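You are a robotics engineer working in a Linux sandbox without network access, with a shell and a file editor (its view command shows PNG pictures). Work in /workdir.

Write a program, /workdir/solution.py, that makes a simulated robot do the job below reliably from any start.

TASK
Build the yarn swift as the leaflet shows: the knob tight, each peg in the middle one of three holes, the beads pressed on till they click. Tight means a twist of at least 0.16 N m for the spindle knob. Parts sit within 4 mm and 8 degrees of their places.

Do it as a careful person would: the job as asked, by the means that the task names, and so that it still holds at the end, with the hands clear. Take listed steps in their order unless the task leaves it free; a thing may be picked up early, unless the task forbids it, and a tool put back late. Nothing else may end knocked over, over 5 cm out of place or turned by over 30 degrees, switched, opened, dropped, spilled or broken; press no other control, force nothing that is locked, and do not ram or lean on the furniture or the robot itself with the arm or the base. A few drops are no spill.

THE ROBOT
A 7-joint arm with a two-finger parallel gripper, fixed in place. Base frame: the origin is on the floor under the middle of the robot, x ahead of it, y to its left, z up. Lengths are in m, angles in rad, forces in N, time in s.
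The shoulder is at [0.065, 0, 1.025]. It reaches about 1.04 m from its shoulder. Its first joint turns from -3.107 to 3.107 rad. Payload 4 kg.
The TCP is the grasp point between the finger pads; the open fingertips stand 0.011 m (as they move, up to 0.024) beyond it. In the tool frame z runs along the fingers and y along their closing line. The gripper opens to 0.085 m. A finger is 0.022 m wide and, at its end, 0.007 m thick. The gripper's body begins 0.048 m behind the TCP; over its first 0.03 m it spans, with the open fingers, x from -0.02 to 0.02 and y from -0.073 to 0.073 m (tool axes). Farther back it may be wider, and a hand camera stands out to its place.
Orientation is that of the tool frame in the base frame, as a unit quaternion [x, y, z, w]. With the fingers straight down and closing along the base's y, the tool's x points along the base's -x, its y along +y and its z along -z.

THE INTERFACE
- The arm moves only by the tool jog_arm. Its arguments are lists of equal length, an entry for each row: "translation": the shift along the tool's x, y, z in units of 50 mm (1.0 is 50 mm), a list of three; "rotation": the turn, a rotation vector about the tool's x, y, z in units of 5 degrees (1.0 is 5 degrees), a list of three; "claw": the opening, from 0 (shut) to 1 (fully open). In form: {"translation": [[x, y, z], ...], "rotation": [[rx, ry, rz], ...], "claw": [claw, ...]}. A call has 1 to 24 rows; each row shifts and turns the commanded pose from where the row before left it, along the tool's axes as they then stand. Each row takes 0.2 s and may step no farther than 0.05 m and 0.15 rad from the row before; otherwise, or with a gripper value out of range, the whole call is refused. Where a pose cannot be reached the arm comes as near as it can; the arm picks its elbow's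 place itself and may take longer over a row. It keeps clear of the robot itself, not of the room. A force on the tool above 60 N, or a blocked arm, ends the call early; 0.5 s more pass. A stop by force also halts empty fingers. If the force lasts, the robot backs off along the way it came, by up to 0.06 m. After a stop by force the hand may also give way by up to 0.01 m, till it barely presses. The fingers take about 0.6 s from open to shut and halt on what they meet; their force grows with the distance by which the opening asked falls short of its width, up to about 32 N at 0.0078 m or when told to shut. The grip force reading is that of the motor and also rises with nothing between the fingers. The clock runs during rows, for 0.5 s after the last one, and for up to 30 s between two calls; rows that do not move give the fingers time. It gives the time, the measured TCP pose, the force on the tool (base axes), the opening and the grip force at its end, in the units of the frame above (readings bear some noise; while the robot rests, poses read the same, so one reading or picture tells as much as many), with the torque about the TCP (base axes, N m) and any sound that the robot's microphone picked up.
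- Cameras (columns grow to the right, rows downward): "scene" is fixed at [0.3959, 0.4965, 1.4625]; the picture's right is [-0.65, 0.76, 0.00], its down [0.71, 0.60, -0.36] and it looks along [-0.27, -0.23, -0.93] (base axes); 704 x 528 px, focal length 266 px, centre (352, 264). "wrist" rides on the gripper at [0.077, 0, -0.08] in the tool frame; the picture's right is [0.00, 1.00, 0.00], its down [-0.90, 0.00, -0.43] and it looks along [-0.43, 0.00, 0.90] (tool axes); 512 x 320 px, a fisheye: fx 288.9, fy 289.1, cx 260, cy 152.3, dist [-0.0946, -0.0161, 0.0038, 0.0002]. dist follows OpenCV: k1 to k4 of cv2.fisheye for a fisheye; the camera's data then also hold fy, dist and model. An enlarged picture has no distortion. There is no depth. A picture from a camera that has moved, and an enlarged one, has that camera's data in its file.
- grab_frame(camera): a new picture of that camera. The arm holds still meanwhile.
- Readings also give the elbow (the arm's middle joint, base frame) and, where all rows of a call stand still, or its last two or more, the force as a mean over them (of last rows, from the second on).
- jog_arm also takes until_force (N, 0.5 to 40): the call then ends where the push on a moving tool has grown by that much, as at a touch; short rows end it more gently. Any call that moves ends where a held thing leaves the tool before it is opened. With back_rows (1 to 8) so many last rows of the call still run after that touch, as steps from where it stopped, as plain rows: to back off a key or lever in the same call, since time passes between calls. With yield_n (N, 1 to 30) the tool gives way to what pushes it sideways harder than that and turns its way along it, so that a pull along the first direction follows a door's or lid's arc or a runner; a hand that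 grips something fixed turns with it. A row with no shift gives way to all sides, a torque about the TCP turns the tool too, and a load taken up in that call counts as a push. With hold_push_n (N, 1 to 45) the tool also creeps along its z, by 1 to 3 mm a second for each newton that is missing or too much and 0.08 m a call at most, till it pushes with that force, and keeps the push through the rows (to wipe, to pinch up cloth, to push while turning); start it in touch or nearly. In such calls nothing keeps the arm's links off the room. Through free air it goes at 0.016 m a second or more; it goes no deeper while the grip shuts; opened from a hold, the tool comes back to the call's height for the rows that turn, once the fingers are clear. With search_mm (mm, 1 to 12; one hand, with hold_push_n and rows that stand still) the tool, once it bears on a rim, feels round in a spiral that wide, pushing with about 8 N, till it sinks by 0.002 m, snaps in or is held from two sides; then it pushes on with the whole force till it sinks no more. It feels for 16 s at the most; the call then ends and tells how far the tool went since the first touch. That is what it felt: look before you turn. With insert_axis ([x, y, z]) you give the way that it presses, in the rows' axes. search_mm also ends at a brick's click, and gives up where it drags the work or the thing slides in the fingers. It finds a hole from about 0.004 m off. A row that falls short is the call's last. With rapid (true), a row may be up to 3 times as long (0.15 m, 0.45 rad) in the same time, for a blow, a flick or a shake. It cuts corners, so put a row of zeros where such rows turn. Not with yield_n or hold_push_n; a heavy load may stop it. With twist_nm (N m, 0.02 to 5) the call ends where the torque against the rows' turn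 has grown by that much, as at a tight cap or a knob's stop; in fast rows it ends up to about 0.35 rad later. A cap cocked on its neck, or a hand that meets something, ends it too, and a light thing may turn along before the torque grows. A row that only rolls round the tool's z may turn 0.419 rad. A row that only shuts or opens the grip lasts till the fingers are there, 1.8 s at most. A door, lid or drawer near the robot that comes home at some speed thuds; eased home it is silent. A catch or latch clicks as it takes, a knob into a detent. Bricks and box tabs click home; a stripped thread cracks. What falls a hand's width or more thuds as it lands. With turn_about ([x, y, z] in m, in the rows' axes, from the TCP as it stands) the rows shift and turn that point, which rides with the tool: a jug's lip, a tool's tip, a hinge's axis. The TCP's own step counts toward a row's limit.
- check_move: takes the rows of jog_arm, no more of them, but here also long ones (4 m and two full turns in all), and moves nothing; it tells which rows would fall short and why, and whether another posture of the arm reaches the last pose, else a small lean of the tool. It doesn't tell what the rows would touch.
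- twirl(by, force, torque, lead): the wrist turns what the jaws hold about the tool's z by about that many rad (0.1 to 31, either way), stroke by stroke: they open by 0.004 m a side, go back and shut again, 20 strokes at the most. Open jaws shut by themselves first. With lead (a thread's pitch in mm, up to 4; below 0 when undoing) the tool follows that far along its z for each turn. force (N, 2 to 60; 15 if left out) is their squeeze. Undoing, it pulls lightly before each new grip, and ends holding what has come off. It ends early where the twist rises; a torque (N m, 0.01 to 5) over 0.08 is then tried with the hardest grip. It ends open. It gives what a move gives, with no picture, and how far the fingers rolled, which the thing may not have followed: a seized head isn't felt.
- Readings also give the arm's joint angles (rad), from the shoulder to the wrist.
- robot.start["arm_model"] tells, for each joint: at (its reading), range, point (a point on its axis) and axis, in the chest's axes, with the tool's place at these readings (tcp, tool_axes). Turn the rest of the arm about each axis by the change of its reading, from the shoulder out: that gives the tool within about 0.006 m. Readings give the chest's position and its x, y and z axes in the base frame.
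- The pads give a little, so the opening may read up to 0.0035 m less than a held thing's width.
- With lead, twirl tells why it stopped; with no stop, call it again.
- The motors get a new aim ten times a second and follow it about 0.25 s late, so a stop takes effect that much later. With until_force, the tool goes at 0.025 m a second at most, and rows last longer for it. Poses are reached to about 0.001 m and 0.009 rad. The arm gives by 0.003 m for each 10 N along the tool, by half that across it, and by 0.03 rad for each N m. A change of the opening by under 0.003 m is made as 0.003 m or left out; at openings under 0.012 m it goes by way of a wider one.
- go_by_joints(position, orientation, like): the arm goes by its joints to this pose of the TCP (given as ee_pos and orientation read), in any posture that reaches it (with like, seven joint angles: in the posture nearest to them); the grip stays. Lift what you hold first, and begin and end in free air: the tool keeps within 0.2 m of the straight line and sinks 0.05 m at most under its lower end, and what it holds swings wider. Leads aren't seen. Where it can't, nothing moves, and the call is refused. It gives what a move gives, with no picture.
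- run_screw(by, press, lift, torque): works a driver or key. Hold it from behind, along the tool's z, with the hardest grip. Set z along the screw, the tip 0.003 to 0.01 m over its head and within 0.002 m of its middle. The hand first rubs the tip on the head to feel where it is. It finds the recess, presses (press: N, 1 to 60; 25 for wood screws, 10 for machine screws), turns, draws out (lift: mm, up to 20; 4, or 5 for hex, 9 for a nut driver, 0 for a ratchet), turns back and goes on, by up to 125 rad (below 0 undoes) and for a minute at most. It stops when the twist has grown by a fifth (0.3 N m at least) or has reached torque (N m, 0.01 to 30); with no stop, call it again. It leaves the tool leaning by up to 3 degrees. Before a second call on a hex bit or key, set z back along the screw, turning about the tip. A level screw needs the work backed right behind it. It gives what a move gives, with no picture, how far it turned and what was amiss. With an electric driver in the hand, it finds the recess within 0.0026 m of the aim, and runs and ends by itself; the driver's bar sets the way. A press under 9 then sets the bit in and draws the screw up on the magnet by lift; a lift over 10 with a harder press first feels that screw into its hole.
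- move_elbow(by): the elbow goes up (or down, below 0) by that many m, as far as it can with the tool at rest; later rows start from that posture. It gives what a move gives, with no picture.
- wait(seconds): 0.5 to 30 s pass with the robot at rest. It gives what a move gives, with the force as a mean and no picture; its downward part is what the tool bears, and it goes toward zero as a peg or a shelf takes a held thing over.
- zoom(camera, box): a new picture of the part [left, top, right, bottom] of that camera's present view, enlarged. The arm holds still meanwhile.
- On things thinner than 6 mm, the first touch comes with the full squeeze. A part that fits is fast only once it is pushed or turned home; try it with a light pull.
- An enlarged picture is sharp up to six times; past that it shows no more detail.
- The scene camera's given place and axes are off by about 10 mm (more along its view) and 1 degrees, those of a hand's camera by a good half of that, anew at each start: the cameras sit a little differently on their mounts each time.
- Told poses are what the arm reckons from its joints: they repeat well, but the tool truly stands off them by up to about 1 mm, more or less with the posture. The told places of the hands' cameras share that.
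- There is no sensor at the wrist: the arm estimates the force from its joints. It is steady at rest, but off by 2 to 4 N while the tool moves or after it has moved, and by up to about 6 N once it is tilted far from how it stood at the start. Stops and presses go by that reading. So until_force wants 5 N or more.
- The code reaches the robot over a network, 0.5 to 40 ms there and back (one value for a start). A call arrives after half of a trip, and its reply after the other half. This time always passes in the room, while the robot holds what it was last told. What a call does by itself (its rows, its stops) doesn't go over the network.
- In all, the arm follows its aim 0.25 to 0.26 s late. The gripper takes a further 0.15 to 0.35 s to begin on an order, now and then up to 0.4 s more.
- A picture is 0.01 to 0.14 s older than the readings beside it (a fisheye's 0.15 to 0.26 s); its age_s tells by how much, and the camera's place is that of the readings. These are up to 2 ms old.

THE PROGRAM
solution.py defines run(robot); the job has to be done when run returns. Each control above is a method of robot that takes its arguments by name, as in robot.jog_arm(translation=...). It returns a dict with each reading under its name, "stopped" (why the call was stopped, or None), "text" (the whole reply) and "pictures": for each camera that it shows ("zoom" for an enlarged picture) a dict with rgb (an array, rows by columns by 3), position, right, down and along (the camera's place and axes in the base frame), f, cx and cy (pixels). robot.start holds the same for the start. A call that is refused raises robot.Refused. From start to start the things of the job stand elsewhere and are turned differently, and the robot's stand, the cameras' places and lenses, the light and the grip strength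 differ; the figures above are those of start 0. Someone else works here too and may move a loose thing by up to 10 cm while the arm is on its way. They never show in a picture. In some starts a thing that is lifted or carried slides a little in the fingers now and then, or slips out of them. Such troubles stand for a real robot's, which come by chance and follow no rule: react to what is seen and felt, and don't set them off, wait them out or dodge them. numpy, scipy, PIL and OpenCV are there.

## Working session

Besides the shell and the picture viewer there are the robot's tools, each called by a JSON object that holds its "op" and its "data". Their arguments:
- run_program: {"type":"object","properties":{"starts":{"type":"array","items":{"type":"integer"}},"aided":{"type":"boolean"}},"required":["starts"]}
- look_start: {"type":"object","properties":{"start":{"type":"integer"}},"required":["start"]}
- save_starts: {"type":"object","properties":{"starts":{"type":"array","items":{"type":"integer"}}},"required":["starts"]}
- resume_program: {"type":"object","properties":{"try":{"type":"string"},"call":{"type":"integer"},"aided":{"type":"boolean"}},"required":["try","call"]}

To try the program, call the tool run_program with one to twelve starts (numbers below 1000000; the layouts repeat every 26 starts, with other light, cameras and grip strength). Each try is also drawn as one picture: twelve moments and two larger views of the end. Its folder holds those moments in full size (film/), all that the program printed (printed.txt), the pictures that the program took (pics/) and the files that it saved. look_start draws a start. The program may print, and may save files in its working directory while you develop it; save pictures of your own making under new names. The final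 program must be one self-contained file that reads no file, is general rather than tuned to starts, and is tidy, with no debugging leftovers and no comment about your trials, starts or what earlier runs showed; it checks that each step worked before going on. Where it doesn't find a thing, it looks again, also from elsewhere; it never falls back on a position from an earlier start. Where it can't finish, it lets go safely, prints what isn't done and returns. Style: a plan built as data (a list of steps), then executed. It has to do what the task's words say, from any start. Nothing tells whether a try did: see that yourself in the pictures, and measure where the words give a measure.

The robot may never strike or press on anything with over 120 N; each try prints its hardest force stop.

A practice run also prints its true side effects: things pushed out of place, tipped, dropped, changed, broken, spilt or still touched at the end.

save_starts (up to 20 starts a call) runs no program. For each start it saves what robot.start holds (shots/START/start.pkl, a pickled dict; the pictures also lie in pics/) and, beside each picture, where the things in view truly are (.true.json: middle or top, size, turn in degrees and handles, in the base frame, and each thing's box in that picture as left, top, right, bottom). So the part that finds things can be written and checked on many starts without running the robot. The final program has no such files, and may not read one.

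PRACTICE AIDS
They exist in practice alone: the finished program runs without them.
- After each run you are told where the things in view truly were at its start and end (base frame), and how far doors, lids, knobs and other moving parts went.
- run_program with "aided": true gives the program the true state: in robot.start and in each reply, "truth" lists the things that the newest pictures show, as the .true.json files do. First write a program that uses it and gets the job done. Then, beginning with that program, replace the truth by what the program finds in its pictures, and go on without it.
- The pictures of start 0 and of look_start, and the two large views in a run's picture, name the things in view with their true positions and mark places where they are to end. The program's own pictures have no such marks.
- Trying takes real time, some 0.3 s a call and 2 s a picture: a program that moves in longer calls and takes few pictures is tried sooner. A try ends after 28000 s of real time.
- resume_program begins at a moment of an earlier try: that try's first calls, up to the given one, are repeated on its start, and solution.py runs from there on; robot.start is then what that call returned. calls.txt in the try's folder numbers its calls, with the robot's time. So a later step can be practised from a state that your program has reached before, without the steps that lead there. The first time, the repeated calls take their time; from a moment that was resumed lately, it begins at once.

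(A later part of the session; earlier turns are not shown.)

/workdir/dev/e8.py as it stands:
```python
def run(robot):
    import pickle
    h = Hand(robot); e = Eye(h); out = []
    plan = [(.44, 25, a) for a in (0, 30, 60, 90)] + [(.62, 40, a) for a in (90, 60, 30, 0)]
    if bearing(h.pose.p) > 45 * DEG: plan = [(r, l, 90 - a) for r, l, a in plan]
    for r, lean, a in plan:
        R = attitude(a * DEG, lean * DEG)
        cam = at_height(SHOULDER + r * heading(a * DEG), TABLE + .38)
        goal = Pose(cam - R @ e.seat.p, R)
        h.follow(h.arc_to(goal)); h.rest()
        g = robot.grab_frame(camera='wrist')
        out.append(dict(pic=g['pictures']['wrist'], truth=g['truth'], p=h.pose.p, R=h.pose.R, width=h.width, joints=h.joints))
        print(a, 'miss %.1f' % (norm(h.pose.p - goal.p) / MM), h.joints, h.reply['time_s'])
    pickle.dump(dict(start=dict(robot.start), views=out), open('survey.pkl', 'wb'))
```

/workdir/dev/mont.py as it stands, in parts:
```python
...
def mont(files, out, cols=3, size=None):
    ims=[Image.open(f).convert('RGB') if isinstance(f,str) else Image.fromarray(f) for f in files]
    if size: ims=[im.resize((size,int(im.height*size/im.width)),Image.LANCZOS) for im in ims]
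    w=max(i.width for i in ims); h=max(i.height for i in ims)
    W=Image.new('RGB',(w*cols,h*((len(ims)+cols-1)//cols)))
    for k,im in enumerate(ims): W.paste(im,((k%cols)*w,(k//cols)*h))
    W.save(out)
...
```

{"op": "run_program", "data": {"starts": [0,1,2,3,4,5], "aided": true}}

```text
start 0: the program ran to its end; ended at 28 s after 24 calls; force stops 0; side effects: none; picture: runs/011_start0/film.png
truly, at the start (base frame, m): swift base middle [0.361, 0.499, 0.794], turned 44.0 degrees; ball bearing middle [0.427, 0.255, 0.745], turned 151.0 degrees; thrust washer middle [0.475, 0.172, 0.744], turned 26.0 degrees; brass collar middle [0.431, 0.381, 0.746], turned -102.0 degrees; pale arm middle [0.242, 0.42, 0.751], turned -42.0 degrees; dark arm middle [0.168, 0.381, 0.751], turned -42.0 degrees; yarn peg middle [0.571, 0.198, 0.795], turned 159.0 degrees; yarn rest disc middle [0.28, 0.619, 0.745], turned 57.0 degrees; yarn peg middle [0.589, 0.245, 0.795], turned 159.0 degrees; yarn rest disc middle [0.183, 0.705, 0.745], turned -26.0 degrees; yarn peg middle [0.618, 0.18, 0.795], turned 159.0 degrees; yarn rest disc middle [0.233, 0.546, 0.745], turned 42.0 degrees; yarn peg middle [0.636, 0.227, 0.795], turned 159.0 degrees; yarn rest disc middle [0.074, 0.616, 0.745], turned -55.0 degrees; spindle knob middle [0.485, 0.331, 0.749], turned -41.0 degrees; peg bead middle [0.154, 0.608, 0.75], turned 49.0 degrees
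truly, at the end (base frame, m): swift base middle [0.361, 0.499, 0.794], turned 44.0 degrees; ball bearing middle [0.427, 0.255, 0.745], turned 151.0 degrees; thrust washer middle [0.475, 0.172, 0.744], turned 26.0 degrees; brass collar middle [0.431, 0.381, 0.746], turned -102.0 degrees; pale arm middle [0.242, 0.42, 0.751], turned -42.0 degrees; dark arm middle [0.168, 0.381, 0.751], turned -42.0 degrees; yarn peg middle [0.571, 0.198, 0.795], turned 159.0 degrees; yarn rest disc middle [0.28, 0.619, 0.745], turned 57.0 degrees; yarn peg middle [0.589, 0.245, 0.795], turned 159.0 degrees; yarn rest disc middle [0.183, 0.705, 0.745], turned -26.0 degrees; yarn peg middle [0.618, 0.18, 0.795], turned 159.0 degrees; yarn rest disc middle [0.233, 0.546, 0.745], turned 42.0 degrees; yarn peg middle [0.636, 0.227, 0.795], turned 159.0 degrees; yarn rest disc middle [0.074, 0.616, 0.745], turned -55.0 degrees; spindle knob middle [0.485, 0.331, 0.749], turned -41.0 degrees; peg bead middle [0.154, 0.608, 0.75], turned 49.0 degrees
90 miss 0.3 [ 1.33 -0.   -0.23  2.07 -0.01  0.64  0.02] 4.5
60 miss 0.5 [ 1.04 -0.01 -0.01  2.08  0.    0.64  0.01] 7.4
30 miss 0.8 [ 0.75 -0.01  0.23  2.08 -0.01  0.64  0.01] 10.9
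0 miss 1.1 [ 0.46 -0.03  0.46  2.09  0.02  0.64 -0.02] 13.7
0 miss 0.5 [ 0.21  0.37  0.29  1.79 -0.4   0.32  0.37] 16.6
30 miss 1.2 [ 0.7   0.36  0.24  1.79 -0.3   0.31  0.27] 20.0
60 miss 2.4 [ 1.11  0.36  0.1   1.8  -0.17  0.29  0.17] 24.1
90 miss 0.3 [ 1.62  0.36  0.07  1.79 -0.07  0.29  0.07] 27.5

start 1: the program ran to its end; ended at 27 s after 24 calls; force stops 0; side effects: none; picture: runs/011_start1/film.png
truly, at the start (base frame, m): swift base middle [0.504, 0.515, 0.794], turned -47.0 degrees; ball bearing middle [0.67, 0.431, 0.745], turned -62.0 degrees; thrust washer middle [0.796, 0.108, 0.744], turned -116.0 degrees; brass collar middle [0.71, 0.258, 0.746], turned -153.0 degrees; pale arm middle [0.411, 0.383, 0.751], turned -50.0 degrees; dark arm middle [0.308, 0.359, 0.751], turned -41.0 degrees; yarn peg middle [0.547, 0.106, 0.795], turned 157.0 degrees; yarn rest disc middle [0.055, 0.641, 0.745], turned -79.0 degrees; yarn peg middle [0.566, 0.152, 0.795], turned 157.0 degrees; yarn rest disc middle [0.372, 0.676, 0.745], turned -34.0 degrees; yarn peg middle [0.593, 0.087, 0.795], turned 157.0 degrees; yarn rest disc middle [0.265, 0.845, 0.745], turned -80.0 degrees; yarn peg middle [0.612, 0.133, 0.795], turned 157.0 degrees; yarn rest disc middle [0.43, 0.627, 0.745], turned -44.0 degrees; spindle knob middle [0.619, 0.352, 0.749], turned 80.0 degrees; peg bead middle [0.356, 0.564, 0.75], turned -90.0 degrees
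truly, at the end (base frame, m): swift base middle [0.504, 0.515, 0.794], turned -47.0 degrees; ball bearing middle [0.67, 0.431, 0.745], turned -62.0 degrees; thrust washer middle [0.796, 0.108, 0.744], turned -116.0 degrees; brass collar middle [0.71, 0.258, 0.746], turned -153.0 degrees; pale arm middle [0.411, 0.383, 0.751], turned -50.0 degrees; dark arm middle [0.308, 0.359, 0.751], turned -41.0 degrees; yarn peg middle [0.547, 0.106, 0.795], turned 157.0 degrees; yarn rest disc middle [0.055, 0.641, 0.745], turned -79.0 degrees; yarn peg middle [0.566, 0.152, 0.795], turned 157.0 degrees; yarn rest disc middle [0.372, 0.676, 0.745], turned -34.0 degrees; yarn peg middle [0.593, 0.087, 0.795], turned 157.0 degrees; yarn rest disc middle [0.265, 0.845, 0.745], turned -80.0 degrees; yarn peg middle [0.612, 0.133, 0.795], turned 157.0 degrees; yarn rest disc middle [0.43, 0.627, 0.745], turned -44.0 degrees; spindle knob middle [0.619, 0.352, 0.749], turned 80.0 degrees; peg bead middle [0.356, 0.564, 0.75], turned -90.0 degrees
90 miss 0.5 [ 1.54 -0.01 -0.03  2.07 -0.01  0.64  0.01] 4.5
60 miss 1.2 [ 1.24 -0.01  0.19  2.08  0.    0.64  0.  ] 7.5
30 miss 1.2 [ 0.94 -0.02  0.41  2.09  0.03  0.64 -0.03] 10.4
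0 miss 1.1 [ 0.64 -0.03  0.64  2.09  0.01  0.64 -0.  ] 13.3
0 miss 0.5 [ 0.33  0.38  0.45  1.8  -0.57  0.35  0.51] 16.1
30 miss 0.5 [ 0.77  0.37  0.34  1.79 -0.45  0.33  0.41] 20.3
60 miss 0.8 [ 1.24  0.36  0.26  1.79 -0.33  0.31  0.29] 23.8
90 miss 0.9 [ 1.7   0.36  0.18  1.79 -0.23  0.3   0.21] 27.3

start 2: the program ran to its end; ended at 32 s after 25 calls; force stops 0; side effects: none; picture: runs/011_start2/film.png
truly, at the start (base frame, m): swift base middle [0.56, 0.428, 0.794], turned -52.0 degrees; ball bearing middle [0.79, 0.265, 0.745], turned -112.0 degrees; thrust washer middle [0.549, 0.128, 0.744], turned 176.0 degrees; brass collar middle [0.742, 0.03, 0.746], turned 85.0 degrees; pale arm middle [0.409, 0.397, 0.751], turned -47.0 degrees; dark arm middle [0.329, 0.379, 0.751], turned -50.0 degrees; yarn peg middle [0.663, 0.15, 0.795], turned 133.0 degrees; yarn rest disc middle [0.293, 0.777, 0.745], turned -23.0 degrees; yarn peg middle [0.699, 0.184, 0.795], turned 133.0 degrees; yarn rest disc middle [0.168, 0.729, 0.745], turned 98.0 degrees; yarn peg middle [0.697, 0.113, 0.795], turned 133.0 degrees; yarn rest disc middle [0.249, 0.586, 0.745], turned -120.0 degrees; yarn peg middle [0.734, 0.148, 0.795], turned 133.0 degrees; yarn rest disc middle [0.42, 0.635, 0.745], turned -18.0 degrees; spindle knob middle [0.611, 0.216, 0.749], turned 113.0 degrees; peg bead middle [0.462, 0.544, 0.75], turned 32.0 degrees
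truly, at the end (base frame, m): swift base middle [0.56, 0.428, 0.794], turned -52.0 degrees; ball bearing middle [0.79, 0.265, 0.745], turned -112.0 degrees; thrust washer middle [0.549, 0.128, 0.744], turned 176.0 degrees; brass collar middle [0.742, 0.03, 0.746], turned 85.0 degrees; pale arm middle [0.409, 0.397, 0.751], turned -47.0 degrees; dark arm middle [0.329, 0.379, 0.751], turned -50.0 degrees; yarn peg middle [0.663, 0.15, 0.795], turned 133.0 degrees; yarn rest disc middle [0.293, 0.777, 0.745], turned -23.0 degrees; yarn peg middle [0.699, 0.184, 0.795], turned 133.0 degrees; yarn rest disc middle [0.168, 0.729, 0.745], turned 98.0 degrees; yarn peg middle [0.697, 0.113, 0.795], turned 133.0 degrees; yarn rest disc middle [0.249, 0.586, 0.745], turned -120.0 degrees; yarn peg middle [0.734, 0.148, 0.795], turned 133.0 degrees; yarn rest disc middle [0.42, 0.635, 0.745], turned -18.0 degrees; spindle knob middle [0.611, 0.216, 0.749], turned 113.0 degrees; peg bead middle [0.462, 0.544, 0.75], turned 32.0 degrees
0 miss 0.2 [-0.49 -0.   -0.47  2.06 -0.02  0.65  0.04] 7.7
30 miss 1.3 [-0.19  0.01 -0.71  2.04  0.02  0.66 -0.  ] 10.6
60 miss 1.2 [ 0.09  0.02 -0.95  2.05  0.02  0.64 -0.01] 14.2
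90 miss 0.6 [ 0.29  0.04 -1.28  2.04  0.07  0.65 -0.04] 17.1
90 miss 0.6 [ 1.1   0.44 -0.67  1.76  0.8   0.42 -0.69] 20.8
60 miss 1.9 [ 0.64  0.42 -0.56  1.77  0.7   0.38 -0.61] 24.9
30 miss 1.4 [ 0.17  0.41 -0.48  1.77  0.61  0.36 -0.53] 28.3
0 miss 0.5 [-0.3   0.39 -0.4   1.77  0.47  0.34 -0.4 ] 31.7

start 3: the program ran to its end; ended at 31 s after 25 calls; force stops 0; side effects: none; picture: runs/011_start3/film.png
truly, at the start (base frame, m): swift base middle [0.565, 0.261, 0.794], turned -53.0 degrees; ball bearing middle [0.811, 0.08, 0.745], turned -50.0 degrees; thrust washer middle [0.759, 0.139, 0.744], turned 20.0 degrees; brass collar middle [0.805, -0.022, 0.746], turned 142.0 degrees; pale arm middle [0.484, 0.159, 0.751], turned -46.0 degrees; dark arm middle [0.453, 0.101, 0.751], turned -45.0 degrees; yarn peg middle [0.665, -0.049, 0.795], turned 100.0 degrees; yarn rest disc middle [0.358, 0.423, 0.745], turned 128.0 degrees; yarn peg middle [0.714, -0.04, 0.795], turned 100.0 degrees; yarn rest disc middle [0.444, 0.33, 0.745], turned 177.0 degrees; yarn peg middle [0.674, -0.098, 0.795], turned 100.0 degrees; yarn rest disc middle [0.178, 0.4, 0.745], turned 134.0 degrees; yarn peg middle [0.723, -0.09, 0.795], turned 100.0 degrees; yarn rest disc middle [0.275, 0.372, 0.745], turned 111.0 degrees; spindle knob middle [0.627, 0.109, 0.749], turned 80.0 degrees; peg bead middle [0.503, 0.37, 0.75], turned -96.0 degrees
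truly, at the end (base frame, m): swift base middle [0.565, 0.261, 0.794], turned -53.0 degrees; ball bearing middle [0.811, 0.08, 0.745], turned -50.0 degrees; thrust washer middle [0.759, 0.139, 0.744], turned 20.0 degrees; brass collar middle [0.805, -0.022, 0.746], turned 142.0 degrees; pale arm middle [0.484, 0.159, 0.751], turned -46.0 degrees; dark arm middle [0.453, 0.101, 0.751], turned -45.0 degrees; yarn peg middle [0.665, -0.049, 0.795], turned 100.0 degrees; yarn rest disc middle [0.358, 0.423, 0.745], turned 128.0 degrees; yarn peg middle [0.714, -0.04, 0.795], turned 100.0 degrees; yarn rest disc middle [0.444, 0.33, 0.745], turned 177.0 degrees; yarn peg middle [0.674, -0.098, 0.795], turned 100.0 degrees; yarn rest disc middle [0.178, 0.4, 0.745], turned 134.0 degrees; yarn peg middle [0.723, -0.09, 0.795], turned 100.0 degrees; yarn rest disc middle [0.275, 0.372, 0.745], turned 111.0 degrees; spindle knob middle [0.627, 0.109, 0.749], turned 80.0 degrees; peg bead middle [0.503, 0.37, 0.75], turned -96.0 degrees
0 miss 0.7 [ 0.04 -0.01  0.05  2.08 -0.01  0.64  0.01] 7.5
30 miss 1.2 [ 0.31  0.   -0.22  2.07  0.01  0.64 -0.01] 10.4
60 miss 0.8 [ 0.56  0.   -0.48  2.06 -0.01  0.64  0.01] 13.3
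90 miss 1.5 [ 0.82  0.02 -0.74  2.06  0.02  0.64 -0.01] 16.8
90 miss 1.8 [ 1.23  0.41 -0.46  1.77  0.58  0.35 -0.51] 20.4
60 miss 1.1 [ 0.78  0.39 -0.35  1.78  0.46  0.32 -0.41] 23.8
30 miss 1.3 [ 0.34  0.38 -0.25  1.77  0.34  0.32 -0.31] 27.0
0 miss 1.2 [-0.15  0.38 -0.21  1.78  0.26  0.3  -0.23] 30.9

start 4: the program ran to its end; ended at 31 s after 25 calls; force stops 0; side effects: none; picture: runs/011_start4/film.png
truly, at the start (base frame, m): swift base middle [0.517, 0.55, 0.794], turned 38.0 degrees; ball bearing middle [0.675, 0.048, 0.745], turned 83.0 degrees; thrust washer middle [0.645, 0.423, 0.744], turned -6.0 degrees; brass collar middle [0.578, 0.363, 0.746], turned 10.0 degrees; pale arm middle [0.424, 0.414, 0.751], turned -46.0 degrees; dark arm middle [0.361, 0.365, 0.751], turned -51.0 degrees; yarn peg middle [0.573, 0.146, 0.795], turned 152.0 degrees; yarn rest disc middle [0.197, 0.557, 0.745], turned -109.0 degrees; yarn peg middle [0.596, 0.19, 0.795], turned 152.0 degrees; yarn rest disc middle [0.069, 0.8, 0.745], turned -29.0 degrees; yarn peg middle [0.616, 0.122, 0.795], turned 152.0 degrees; yarn rest disc middle [0.322, 0.639, 0.745], turned -107.0 degrees; yarn peg middle [0.64, 0.166, 0.795], turned 152.0 degrees; yarn rest disc middle [0.415, 0.688, 0.745], turned 166.0 degrees; spindle knob middle [0.717, 0.32, 0.749], turned 150.0 degrees; peg bead middle [0.377, 0.605, 0.75], turned -36.0 degrees
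truly, at the end (base frame, m): swift base middle [0.517, 0.55, 0.794], turned 38.0 degrees; ball bearing middle [0.675, 0.048, 0.745], turned 83.0 degrees; thrust washer middle [0.645, 0.423, 0.744], turned -6.0 degrees; brass collar middle [0.578, 0.363, 0.746], turned 10.0 degrees; pale arm middle [0.424, 0.414, 0.751], turned -46.0 degrees; dark arm middle [0.361, 0.365, 0.751], turned -51.0 degrees; yarn peg middle [0.573, 0.146, 0.795], turned 152.0 degrees; yarn rest disc middle [0.197, 0.557, 0.745], turned -109.0 degrees; yarn peg middle [0.596, 0.19, 0.795], turned 152.0 degrees; yarn rest disc middle [0.069, 0.8, 0.745], turned -29.0 degrees; yarn peg middle [0.616, 0.122, 0.795], turned 152.0 degrees; yarn rest disc middle [0.322, 0.639, 0.745], turned -107.0 degrees; yarn peg middle [0.64, 0.166, 0.795], turned 152.0 degrees; yarn rest disc middle [0.415, 0.688, 0.745], turned 166.0 degrees; spindle knob middle [0.717, 0.32, 0.749], turned 150.0 degrees; peg bead middle [0.377, 0.605, 0.75], turned -36.0 degrees
0 miss 0.7 [-0.47  0.   -0.46  2.06 -0.01  0.64  0.02] 7.5
30 miss 1.7 [-0.18  0.02 -0.7   2.06  0.02  0.64 -0.  ] 10.4
60 miss 1.3 [ 0.1   0.02 -0.94  2.06  0.03  0.63 -0.01] 13.9
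90 miss 1.3 [ 0.34  0.05 -1.24  2.05  0.08  0.64 -0.06] 17.6
90 miss 1.5 [ 1.09  0.45 -0.67  1.77  0.83  0.4  -0.71] 20.6
60 miss 0.6 [ 0.66  0.42 -0.53  1.77  0.69  0.36 -0.6 ] 24.1
30 miss 1.4 [ 0.19  0.4  -0.45  1.77  0.58  0.35 -0.51] 27.4
0 miss 1.0 [-0.28  0.39 -0.38  1.77  0.47  0.33 -0.41] 30.6

start 5: the program ran to its end; ended at 32 s after 25 calls; force stops 0; side effects: none; picture: runs/011_start5/film.png
truly, at the start (base frame, m): swift base middle [0.51, 0.534, 0.794], turned -38.0 degrees; ball bearing middle [0.674, -0.004, 0.745], turned -46.0 degrees; thrust washer middle [0.646, 0.362, 0.744], turned -140.0 degrees; brass collar middle [0.4, 0.376, 0.746], turned -79.0 degrees; pale arm middle [0.38, 0.291, 0.751], turned -46.0 degrees; dark arm middle [0.267, 0.281, 0.751], turned -47.0 degrees; yarn peg middle [0.626, 0.109, 0.795], turned 165.0 degrees; yarn rest disc middle [0.057, 0.69, 0.745], turned 163.0 degrees; yarn peg middle [0.639, 0.157, 0.795], turned 165.0 degrees; yarn rest disc middle [0.032, 0.577, 0.745], turned 176.0 degrees; yarn peg middle [0.675, 0.096, 0.795], turned 165.0 degrees; yarn rest disc middle [0.195, 0.742, 0.745], turned -173.0 degrees; yarn peg middle [0.688, 0.144, 0.795], turned 165.0 degrees; yarn rest disc middle [0.353, 0.506, 0.745], turned -141.0 degrees; spindle knob middle [0.591, 0.399, 0.749], turned 32.0 degrees; peg bead middle [0.471, 0.41, 0.75], turned 5.0 degrees
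truly, at the end (base frame, m): swift base middle [0.51, 0.534, 0.794], turned -38.0 degrees; ball bearing middle [0.674, -0.004, 0.745], turned -46.0 degrees; thrust washer middle [0.646, 0.362, 0.744], turned -140.0 degrees; brass collar middle [0.4, 0.376, 0.746], turned -79.0 degrees; pale arm middle [0.38, 0.291, 0.751], turned -46.0 degrees; dark arm middle [0.267, 0.281, 0.751], turned -47.0 degrees; yarn peg middle [0.626, 0.109, 0.795], turned 165.0 degrees; yarn rest disc middle [0.057, 0.69, 0.745], turned 163.0 degrees; yarn peg middle [0.639, 0.157, 0.795], turned 165.0 degrees; yarn rest disc middle [0.032, 0.577, 0.745], turned 176.0 degrees; yarn peg middle [0.675, 0.096, 0.795], turned 165.0 degrees; yarn rest disc middle [0.195, 0.742, 0.745], turned -173.0 degrees; yarn peg middle [0.688, 0.144, 0.795], turned 165.0 degrees; yarn rest disc middle [0.353, 0.506, 0.745], turned -141.0 degrees; spindle knob middle [0.591, 0.399, 0.749], turned 32.0 degrees; peg bead middle [0.471, 0.41, 0.75], turned 5.0 degrees
0 miss 0.7 [ 0.25 -0.02  0.25  2.08  0.01  0.64 -0.01] 7.6
30 miss 1.4 [ 0.49 -0.01 -0.02  2.08 -0.02  0.64  0.03] 11.1
60 miss 1.0 [ 0.74  0.   -0.3   2.06 -0.01  0.65  0.02] 13.9
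90 miss 1.1 [ 0.99  0.01 -0.57  2.06  0.01  0.64 -0.01] 17.6
90 miss 0.9 [ 1.33  0.39 -0.33  1.77  0.42  0.33 -0.36] 20.4
60 miss 1.0 [ 0.86  0.38 -0.24  1.78  0.3   0.3  -0.26] 24.0
30 miss 1.8 [ 0.41  0.37 -0.15  1.78  0.19  0.3  -0.17] 28.1
0 miss 1.4 [-0.06  0.36 -0.07  1.78  0.07  0.3  -0.07] 32.3
```

```bash
cd /workdir; ls runs
```

```text
002_start1
003_start1
004_start0
005_start0
006_start0
007_start0
008_start0
009_start0
010_start0
011_start0
011_start1
011_start2
011_start3
011_start4
011_start5
```

```bash
cd /workdir && sed -i "/print(a, 'miss/d" dev/e8.py && cat dev/p1.py dev/p2.py dev/p3.py dev/dbg.py dev/e8.py > solution.py
```

```text
(no output)
```

{"op": "run_program", "data": {"starts": [6,7,8,9,10,11,12], "aided": true}}

```text
start 6: the program ran to its end; ended at 28 s after 24 calls; force stops 0; side effects: none; picture: runs/012_start6/film.png
truly, at the start (base frame, m): swift base middle [0.522, 0.51, 0.794], turned -135.0 degrees; ball bearing middle [0.734, 0.31, 0.745], turned 92.0 degrees; thrust washer middle [0.781, 0.155, 0.744], turned -133.0 degrees; brass collar middle [0.448, 0.383, 0.746], turned -68.0 degrees; pale arm middle [0.337, 0.395, 0.751], turned -47.0 degrees; dark arm middle [0.22, 0.389, 0.751], turned 136.0 degrees; yarn peg middle [0.55, 0.125, 0.795], turned 126.0 degrees; yarn rest disc middle [0.137, 0.57, 0.745], turned -86.0 degrees; yarn peg middle [0.591, 0.155, 0.795], turned 126.0 degrees; yarn rest disc middle [0.059, 0.755, 0.745], turned -108.0 degrees; yarn peg middle [0.58, 0.085, 0.795], turned 126.0 degrees; yarn rest disc middle [0.335, 0.608, 0.745], turned -57.0 degrees; yarn peg middle [0.62, 0.114, 0.795], turned 126.0 degrees; yarn rest disc middle [0.101, 0.674, 0.745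], turned 174.0 degrees; spindle knob middle [0.528, 0.349, 0.749], turned 57.0 degrees; peg bead middle [0.368, 0.463, 0.75], turned -174.0 degrees
truly, at the end (base frame, m): swift base middle [0.522, 0.51, 0.794], turned -135.0 degrees; ball bearing middle [0.734, 0.31, 0.745], turned 92.0 degrees; thrust washer middle [0.781, 0.155, 0.744], turned -133.0 degrees; brass collar middle [0.448, 0.383, 0.746], turned -68.0 degrees; pale arm middle [0.337, 0.395, 0.751], turned -47.0 degrees; dark arm middle [0.22, 0.389, 0.751], turned 136.0 degrees; yarn peg middle [0.55, 0.125, 0.795], turned 126.0 degrees; yarn rest disc middle [0.137, 0.57, 0.745], turned -86.0 degrees; yarn peg middle [0.591, 0.155, 0.795], turned 126.0 degrees; yarn rest disc middle [0.059, 0.755, 0.745], turned -108.0 degrees; yarn peg middle [0.58, 0.085, 0.795], turned 126.0 degrees; yarn rest disc middle [0.335, 0.608, 0.745], turned -57.0 degrees; yarn peg middle [0.62, 0.114, 0.795], turned 126.0 degrees; yarn rest disc middle [0.101, 0.674, 0.745], turned 174.0 degrees; spindle knob middle [0.528, 0.349, 0.749], turned 57.0 degrees; peg bead middle [0.368, 0.463, 0.75], turned -174.0 degrees

start 7: the program ran to its end; ended at 31 s after 25 calls; force stops 0; side effects: none; picture: runs/012_start7/film.png
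truly, at the start (base frame, m): swift base middle [0.426, 0.441, 0.794], turned 138.0 degrees; ball bearing middle [0.58, 0.309, 0.745], turned 54.0 degrees; thrust washer middle [0.753, 0.094, 0.744], turned 95.0 degrees; brass collar middle [0.495, 0.346, 0.746], turned -138.0 degrees; pale arm middle [0.249, 0.435, 0.751], turned -49.0 degrees; dark arm middle [0.26, 0.308, 0.751], turned -46.0 degrees; yarn peg middle [0.463, 0.098, 0.795], turned 148.0 degrees; yarn rest disc middle [0.212, 0.66, 0.745], turned 92.0 degrees; yarn peg middle [0.49, 0.141, 0.795], turned 148.0 degrees; yarn rest disc middle [0.315, 0.612, 0.745], turned 127.0 degrees; yarn peg middle [0.506, 0.072, 0.795], turned 148.0 degrees; yarn rest disc middle [0.015, 0.579, 0.745], turned -168.0 degrees; yarn peg middle [0.532, 0.114, 0.795], turned 148.0 degrees; yarn rest disc middle [0.064, 0.636, 0.745], turned 136.0 degrees; spindle knob middle [0.655, 0.255, 0.749], turned 33.0 degrees; peg bead middle [0.349, 0.534, 0.75], turned 115.0 degrees
truly, at the end (base frame, m): swift base middle [0.426, 0.441, 0.794], turned 138.0 degrees; ball bearing middle [0.58, 0.309, 0.745], turned 54.0 degrees; thrust washer middle [0.753, 0.094, 0.744], turned 95.0 degrees; brass collar middle [0.495, 0.346, 0.746], turned -138.0 degrees; pale arm middle [0.249, 0.435, 0.751], turned -49.0 degrees; dark arm middle [0.26, 0.308, 0.751], turned -46.0 degrees; yarn peg middle [0.463, 0.098, 0.795], turned 148.0 degrees; yarn rest disc middle [0.212, 0.66, 0.745], turned 92.0 degrees; yarn peg middle [0.49, 0.141, 0.795], turned 148.0 degrees; yarn rest disc middle [0.315, 0.612, 0.745], turned 127.0 degrees; yarn peg middle [0.506, 0.072, 0.795], turned 148.0 degrees; yarn rest disc middle [0.015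, 0.579, 0.745], turned -168.0 degrees; yarn peg middle [0.532, 0.114, 0.795], turned 148.0 degrees; yarn rest disc middle [0.064, 0.636, 0.745], turned 136.0 degrees; spindle knob middle [0.655, 0.255, 0.749], turned 33.0 degrees; peg bead middle [0.349, 0.534, 0.75], turned 115.0 degrees

start 8: the program ran to its end; ended at 31 s after 25 calls; force stops 0; side effects: none; picture: runs/012_start8/film.png
truly, at the start (base frame, m): swift base middle [0.386, 0.553, 0.794], turned -124.0 degrees; ball bearing middle [0.408, 0.291, 0.745], turned -7.0 degrees; thrust washer middle [0.639, -0.057, 0.744], turned 167.0 degrees; brass collar middle [0.447, 0.117, 0.746], turned -123.0 degrees; pale arm middle [0.609, 0.283, 0.751], turned -34.0 degrees; dark arm middle [0.209, 0.263, 0.751], turned -48.0 degrees; yarn peg middle [0.485, 0.049, 0.795], turned 129.0 degrees; yarn rest disc middle [0.199, 0.478, 0.745], turned -121.0 degrees; yarn peg middle [0.524, 0.08, 0.795], turned 129.0 degrees; yarn rest disc middle [0.109, 0.524, 0.745], turned -99.0 degrees; yarn peg middle [0.517, 0.01, 0.795], turned 129.0 degrees; yarn rest disc middle [0.141, 0.61, 0.745], turned 38.0 degrees; yarn peg middle [0.556, 0.041, 0.795], turned 129.0 degrees; yarn rest disc middle [0.028, 0.592, 0.745], turned 135.0 degrees; spindle knob middle [0.337, 0.257, 0.749], turned 76.0 degrees; peg bead middle [0.288, 0.405, 0.75], turned 69.0 degrees
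truly, at the end (base frame, m): swift base middle [0.386, 0.553, 0.794], turned -124.0 degrees; ball bearing middle [0.408, 0.291, 0.745], turned -7.0 degrees; thrust washer middle [0.639, -0.057, 0.744], turned 167.0 degrees; brass collar middle [0.447, 0.117, 0.746], turned -123.0 degrees; pale arm middle [0.609, 0.283, 0.751], turned -34.0 degrees; dark arm middle [0.209, 0.263, 0.751], turned -48.0 degrees; yarn peg middle [0.485, 0.049, 0.795], turned 129.0 degrees; yarn rest disc middle [0.199, 0.478, 0.745], turned -121.0 degrees; yarn peg middle [0.524, 0.08, 0.795], turned 129.0 degrees; yarn rest disc middle [0.109, 0.524, 0.745], turned -99.0 degrees; yarn peg middle [0.517, 0.01, 0.795], turned 129.0 degrees; yarn rest disc middle [0.141, 0.61, 0.745], turned 38.0 degrees; yarn peg middle [0.556, 0.041, 0.795], turned 129.0 degrees; yarn rest disc middle [0.028, 0.592, 0.745], turned 135.0 degrees; spindle knob middle [0.337, 0.257, 0.749], turned 76.0 degrees; peg bead middle [0.288, 0.405, 0.75], turned 69.0 degrees

start 9: the program ran to its end; ended at 31 s after 25 calls; force stops 0; side effects: none; picture: runs/012_start9/film.png
truly, at the start (base frame, m): swift base middle [0.355, 0.51, 0.794], turned 24.0 degrees; ball bearing middle [0.643, 0.162, 0.745], turned -27.0 degrees; thrust washer middle [0.567, 0.031, 0.744], turned -84.0 degrees; brass collar middle [0.619, 0.443, 0.746], turned -14.0 degrees; pale arm middle [0.269, 0.385, 0.751], turned -44.0 degrees; dark arm middle [0.23, 0.309, 0.751], turned -45.0 degrees; yarn peg middle [0.435, 0.198, 0.795], turned 138.0 degrees; yarn rest disc middle [0.14, 0.788, 0.745], turned 150.0 degrees; yarn peg middle [0.468, 0.235, 0.795], turned 138.0 degrees; yarn rest disc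 middle [0.209, 0.693, 0.745], turned -36.0 degrees; yarn peg middle [0.472, 0.165, 0.795], turned 138.0 degrees; yarn rest disc middle [-0.041, 0.761, 0.745], turned -156.0 degrees; yarn peg middle [0.505, 0.202, 0.795], turned 138.0 degrees; yarn rest disc middle [0.088, 0.551, 0.745], turned -38.0 degrees; spindle knob middle [0.603, 0.231, 0.749], turned -143.0 degrees; peg bead middle [0.398, 0.327, 0.75], turned 76.0 degrees
truly, at the end (base frame, m): swift base middle [0.355, 0.51, 0.794], turned 24.0 degrees; ball bearing middle [0.643, 0.162, 0.745], turned -27.0 degrees; thrust washer middle [0.567, 0.031, 0.744], turned -84.0 degrees; brass collar middle [0.619, 0.443, 0.746], turned -14.0 degrees; pale arm middle [0.269, 0.385, 0.751], turned -44.0 degrees; dark arm middle [0.23, 0.309, 0.751], turned -45.0 degrees; yarn peg middle [0.435, 0.198, 0.795], turned 138.0 degrees; yarn rest disc middle [0.14, 0.788, 0.745], turned 150.0 degrees; yarn peg middle [0.468, 0.235, 0.795], turned 138.0 degrees; yarn rest disc middle [0.209, 0.693, 0.745], turned -36.0 degrees; yarn peg middle [0.472, 0.165, 0.795], turned 138.0 degrees; yarn rest disc middle [-0.041, 0.761, 0.745], turned -156.0 degrees; yarn peg middle [0.505, 0.202, 0.795], turned 138.0 degrees; yarn rest disc middle [0.088, 0.551, 0.745], turned -38.0 degrees; spindle knob middle [0.603, 0.231, 0.749], turned -143.0 degrees; peg bead middle [0.398, 0.327, 0.75], turned 76.0 degrees

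start 10: the program ran to its end; ended at 29 s after 24 calls; force stops 0; side effects: none; picture: runs/012_start10/film.png
truly, at the start (base frame, m): swift base middle [0.344, 0.568, 0.794], turned -40.0 degrees; ball bearing middle [0.463, 0.102, 0.745], turned 147.0 degrees; thrust washer middle [0.488, 0.319, 0.744], turned 173.0 degrees; brass collar middle [0.531, 0.443, 0.746], turned -122.0 degrees; pale arm middle [0.251, 0.424, 0.751], turned -39.0 degrees; dark arm middle [0.139, 0.406, 0.751], turned -47.0 degrees; yarn peg middle [0.492, 0.177, 0.795], turned 149.0 degrees; yarn rest disc middle [0.105, 0.678, 0.745], turned -54.0 degrees; yarn peg middle [0.518, 0.22, 0.795], turned 149.0 degrees; yarn rest disc middle [0.005, 0.645, 0.745], turned -40.0 degrees; yarn peg middle [0.535, 0.151, 0.795], turned 149.0 degrees; yarn rest disc middle [0.212, 0.614, 0.745], turned 41.0 degrees; yarn peg middle [0.561, 0.194, 0.795], turned 149.0 degrees; yarn rest disc middle [-0.104, 0.657, 0.745], turned 150.0 degrees; spindle knob middle [0.414, 0.366, 0.749], turned 26.0 degrees; peg bead middle [0.397, 0.441, 0.75], turned 141.0 degrees
truly, at the end (base frame, m): swift base middle [0.344, 0.568, 0.794], turned -40.0 degrees; ball bearing middle [0.463, 0.102, 0.745], turned 147.0 degrees; thrust washer middle [0.488, 0.319, 0.744], turned 173.0 degrees; brass collar middle [0.531, 0.443, 0.746], turned -122.0 degrees; pale arm middle [0.251, 0.424, 0.751], turned -39.0 degrees; dark arm middle [0.139, 0.406, 0.751], turned -47.0 degrees; yarn peg middle [0.492, 0.177, 0.795], turned 149.0 degrees; yarn rest disc middle [0.105, 0.678, 0.745], turned -54.0 degrees; yarn peg middle [0.518, 0.22, 0.795], turned 149.0 degrees; yarn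 rest disc middle [0.005, 0.645, 0.745], turned -40.0 degrees; yarn peg middle [0.535, 0.151, 0.795], turned 149.0 degrees; yarn rest disc middle [0.212, 0.614, 0.745], turned 41.0 degrees; yarn peg middle [0.561, 0.194, 0.795], turned 149.0 degrees; yarn rest disc middle [-0.104, 0.657, 0.745], turned 150.0 degrees; spindle knob middle [0.414, 0.366, 0.749], turned 26.0 degrees; peg bead middle [0.397, 0.441, 0.75], turned 141.0 degrees

start 11: the program ran to its end; ended at 28 s after 24 calls; force stops 0; side effects: none; picture: runs/012_start11/film.png
truly, at the start (base frame, m): swift base middle [0.428, 0.535, 0.794], turned -132.0 degrees; ball bearing middle [0.534, 0.465, 0.745], turned -77.0 degrees; thrust washer middle [0.652, 0.206, 0.744], turned 12.0 degrees; brass collar middle [0.598, 0.292, 0.746], turned -80.0 degrees; pale arm middle [0.273, 0.406, 0.751], turned -46.0 degrees; dark arm middle [0.242, 0.322, 0.751], turned -49.0 degrees; yarn peg middle [0.507, 0.103, 0.795], turned 129.0 degrees; yarn rest disc middle [0.131, 0.633, 0.745], turned -168.0 degrees; yarn peg middle [0.546, 0.134, 0.795], turned 129.0 degrees; yarn rest disc middle [-0.015, 0.612, 0.745], turned 138.0 degrees; yarn peg middle [0.538, 0.064, 0.795], turned 129.0 degrees; yarn rest disc middle [-0.002, 0.753, 0.745], turned -150.0 degrees; yarn peg middle [0.577, 0.095, 0.795], turned 129.0 degrees; yarn rest disc middle [0.174, 0.812, 0.745], turned 92.0 degrees; spindle knob middle [0.456, 0.317, 0.749], turned -30.0 degrees; peg bead middle [0.312, 0.619, 0.75], turned -46.0 degrees
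truly, at the end (base frame, m): swift base middle [0.428, 0.535, 0.794], turned -132.0 degrees; ball bearing middle [0.534, 0.465, 0.745], turned -77.0 degrees; thrust washer middle [0.652, 0.206, 0.744], turned 12.0 degrees; brass collar middle [0.598, 0.292, 0.746], turned -80.0 degrees; pale arm middle [0.273, 0.406, 0.751], turned -46.0 degrees; dark arm middle [0.242, 0.322, 0.751], turned -49.0 degrees; yarn peg middle [0.507, 0.103, 0.795], turned 129.0 degrees; yarn rest disc middle [0.131, 0.633, 0.745], turned -168.0 degrees; yarn peg middle [0.546, 0.134, 0.795], turned 129.0 degrees; yarn rest disc middle [-0.015, 0.612, 0.745], turned 138.0 degrees; yarn peg middle [0.538, 0.064, 0.795], turned 129.0 degrees; yarn rest disc middle [-0.002, 0.753, 0.745], turned -150.0 degrees; yarn peg middle [0.577, 0.095, 0.795], turned 129.0 degrees; yarn rest disc middle [0.174, 0.812, 0.745], turned 92.0 degrees; spindle knob middle [0.456, 0.317, 0.749], turned -30.0 degrees; peg bead middle [0.312, 0.619, 0.75], turned -46.0 degrees

start 12: the program ran to its end; ended at 28 s after 24 calls; force stops 0; side effects: none; picture: runs/012_start12/film.png
truly, at the start (base frame, m): swift base middle [0.387, 0.585, 0.794], turned -53.0 degrees; ball bearing middle [0.412, 0.363, 0.745], turned -116.0 degrees; thrust washer middle [0.685, 0.307, 0.744], turned 171.0 degrees; brass collar middle [0.371, 0.422, 0.746], turned 63.0 degrees; pale arm middle [0.246, 0.406, 0.751], turned -45.0 degrees; dark arm middle [0.274, 0.284, 0.751], turned -43.0 degrees; yarn peg middle [0.581, 0.036, 0.795], turned 171.0 degrees; yarn rest disc middle [0.033, 0.648, 0.745], turned -132.0 degrees; yarn peg middle [0.589, 0.085, 0.795], turned 171.0 degrees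; yarn rest disc middle [0.202, 0.739, 0.745], turned 113.0 degrees; yarn peg middle [0.63, 0.028, 0.795], turned 171.0 degrees; yarn rest disc middle [0.11, 0.628, 0.745], turned -52.0 degrees; yarn peg middle [0.639, 0.077, 0.795], turned 171.0 degrees; yarn rest disc middle [0.024, 0.545, 0.745], turned -115.0 degrees; spindle knob middle [0.564, 0.299, 0.749], turned -42.0 degrees; peg bead middle [0.304, 0.437, 0.75], turned 37.0 degrees
truly, at the end (base frame, m): swift base middle [0.387, 0.585, 0.794], turned -53.0 degrees; ball bearing middle [0.412, 0.363, 0.745], turned -116.0 degrees; thrust washer middle [0.685, 0.307, 0.744], turned 171.0 degrees; brass collar middle [0.371, 0.422, 0.746], turned 63.0 degrees; pale arm middle [0.246, 0.406, 0.751], turned -45.0 degrees; dark arm middle [0.274, 0.284, 0.751], turned -43.0 degrees; yarn peg middle [0.581, 0.036, 0.795], turned 171.0 degrees; yarn rest disc middle [0.033, 0.648, 0.745], turned -132.0 degrees; yarn peg middle [0.589, 0.085, 0.795], turned 171.0 degrees; yarn rest disc middle [0.202, 0.739, 0.745], turned 113.0 degrees; yarn peg middle [0.63, 0.028, 0.795], turned 171.0 degrees; yarn rest disc middle [0.11, 0.628, 0.745], turned -52.0 degrees; yarn peg middle [0.639, 0.077, 0.795], turned 171.0 degrees; yarn rest disc middle [0.024, 0.545, 0.745], turned -115.0 degrees; spindle knob middle [0.564, 0.299, 0.749], turned -42.0 degrees; peg bead middle [0.304, 0.437, 0.75], turned 37.0 degrees
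```

```bash
cd /workdir; mkdir -p data; for i in 0 1 2 3 4 5; do cp runs/011_start$i/survey.pkl data/s$i.pkl; done; for i in 6 7 8 9 10 11 12; do cp runs/012_start$i/survey.pkl data/s$i.pkl; done; python3 - <<'EOF'
import sys; sys.path.insert(0,'dev')
import pickle; from mont import mont
ims=[]
for s in (1,7,10):
    d=pickle.load(open(f'data/s{s}.pkl','rb'))
    ims+=[v['pic']['rgb'] for v in d['views']][1:7]
mont(ims,'tmp/m.png',3)
EOF
```

```text
(no output)
```

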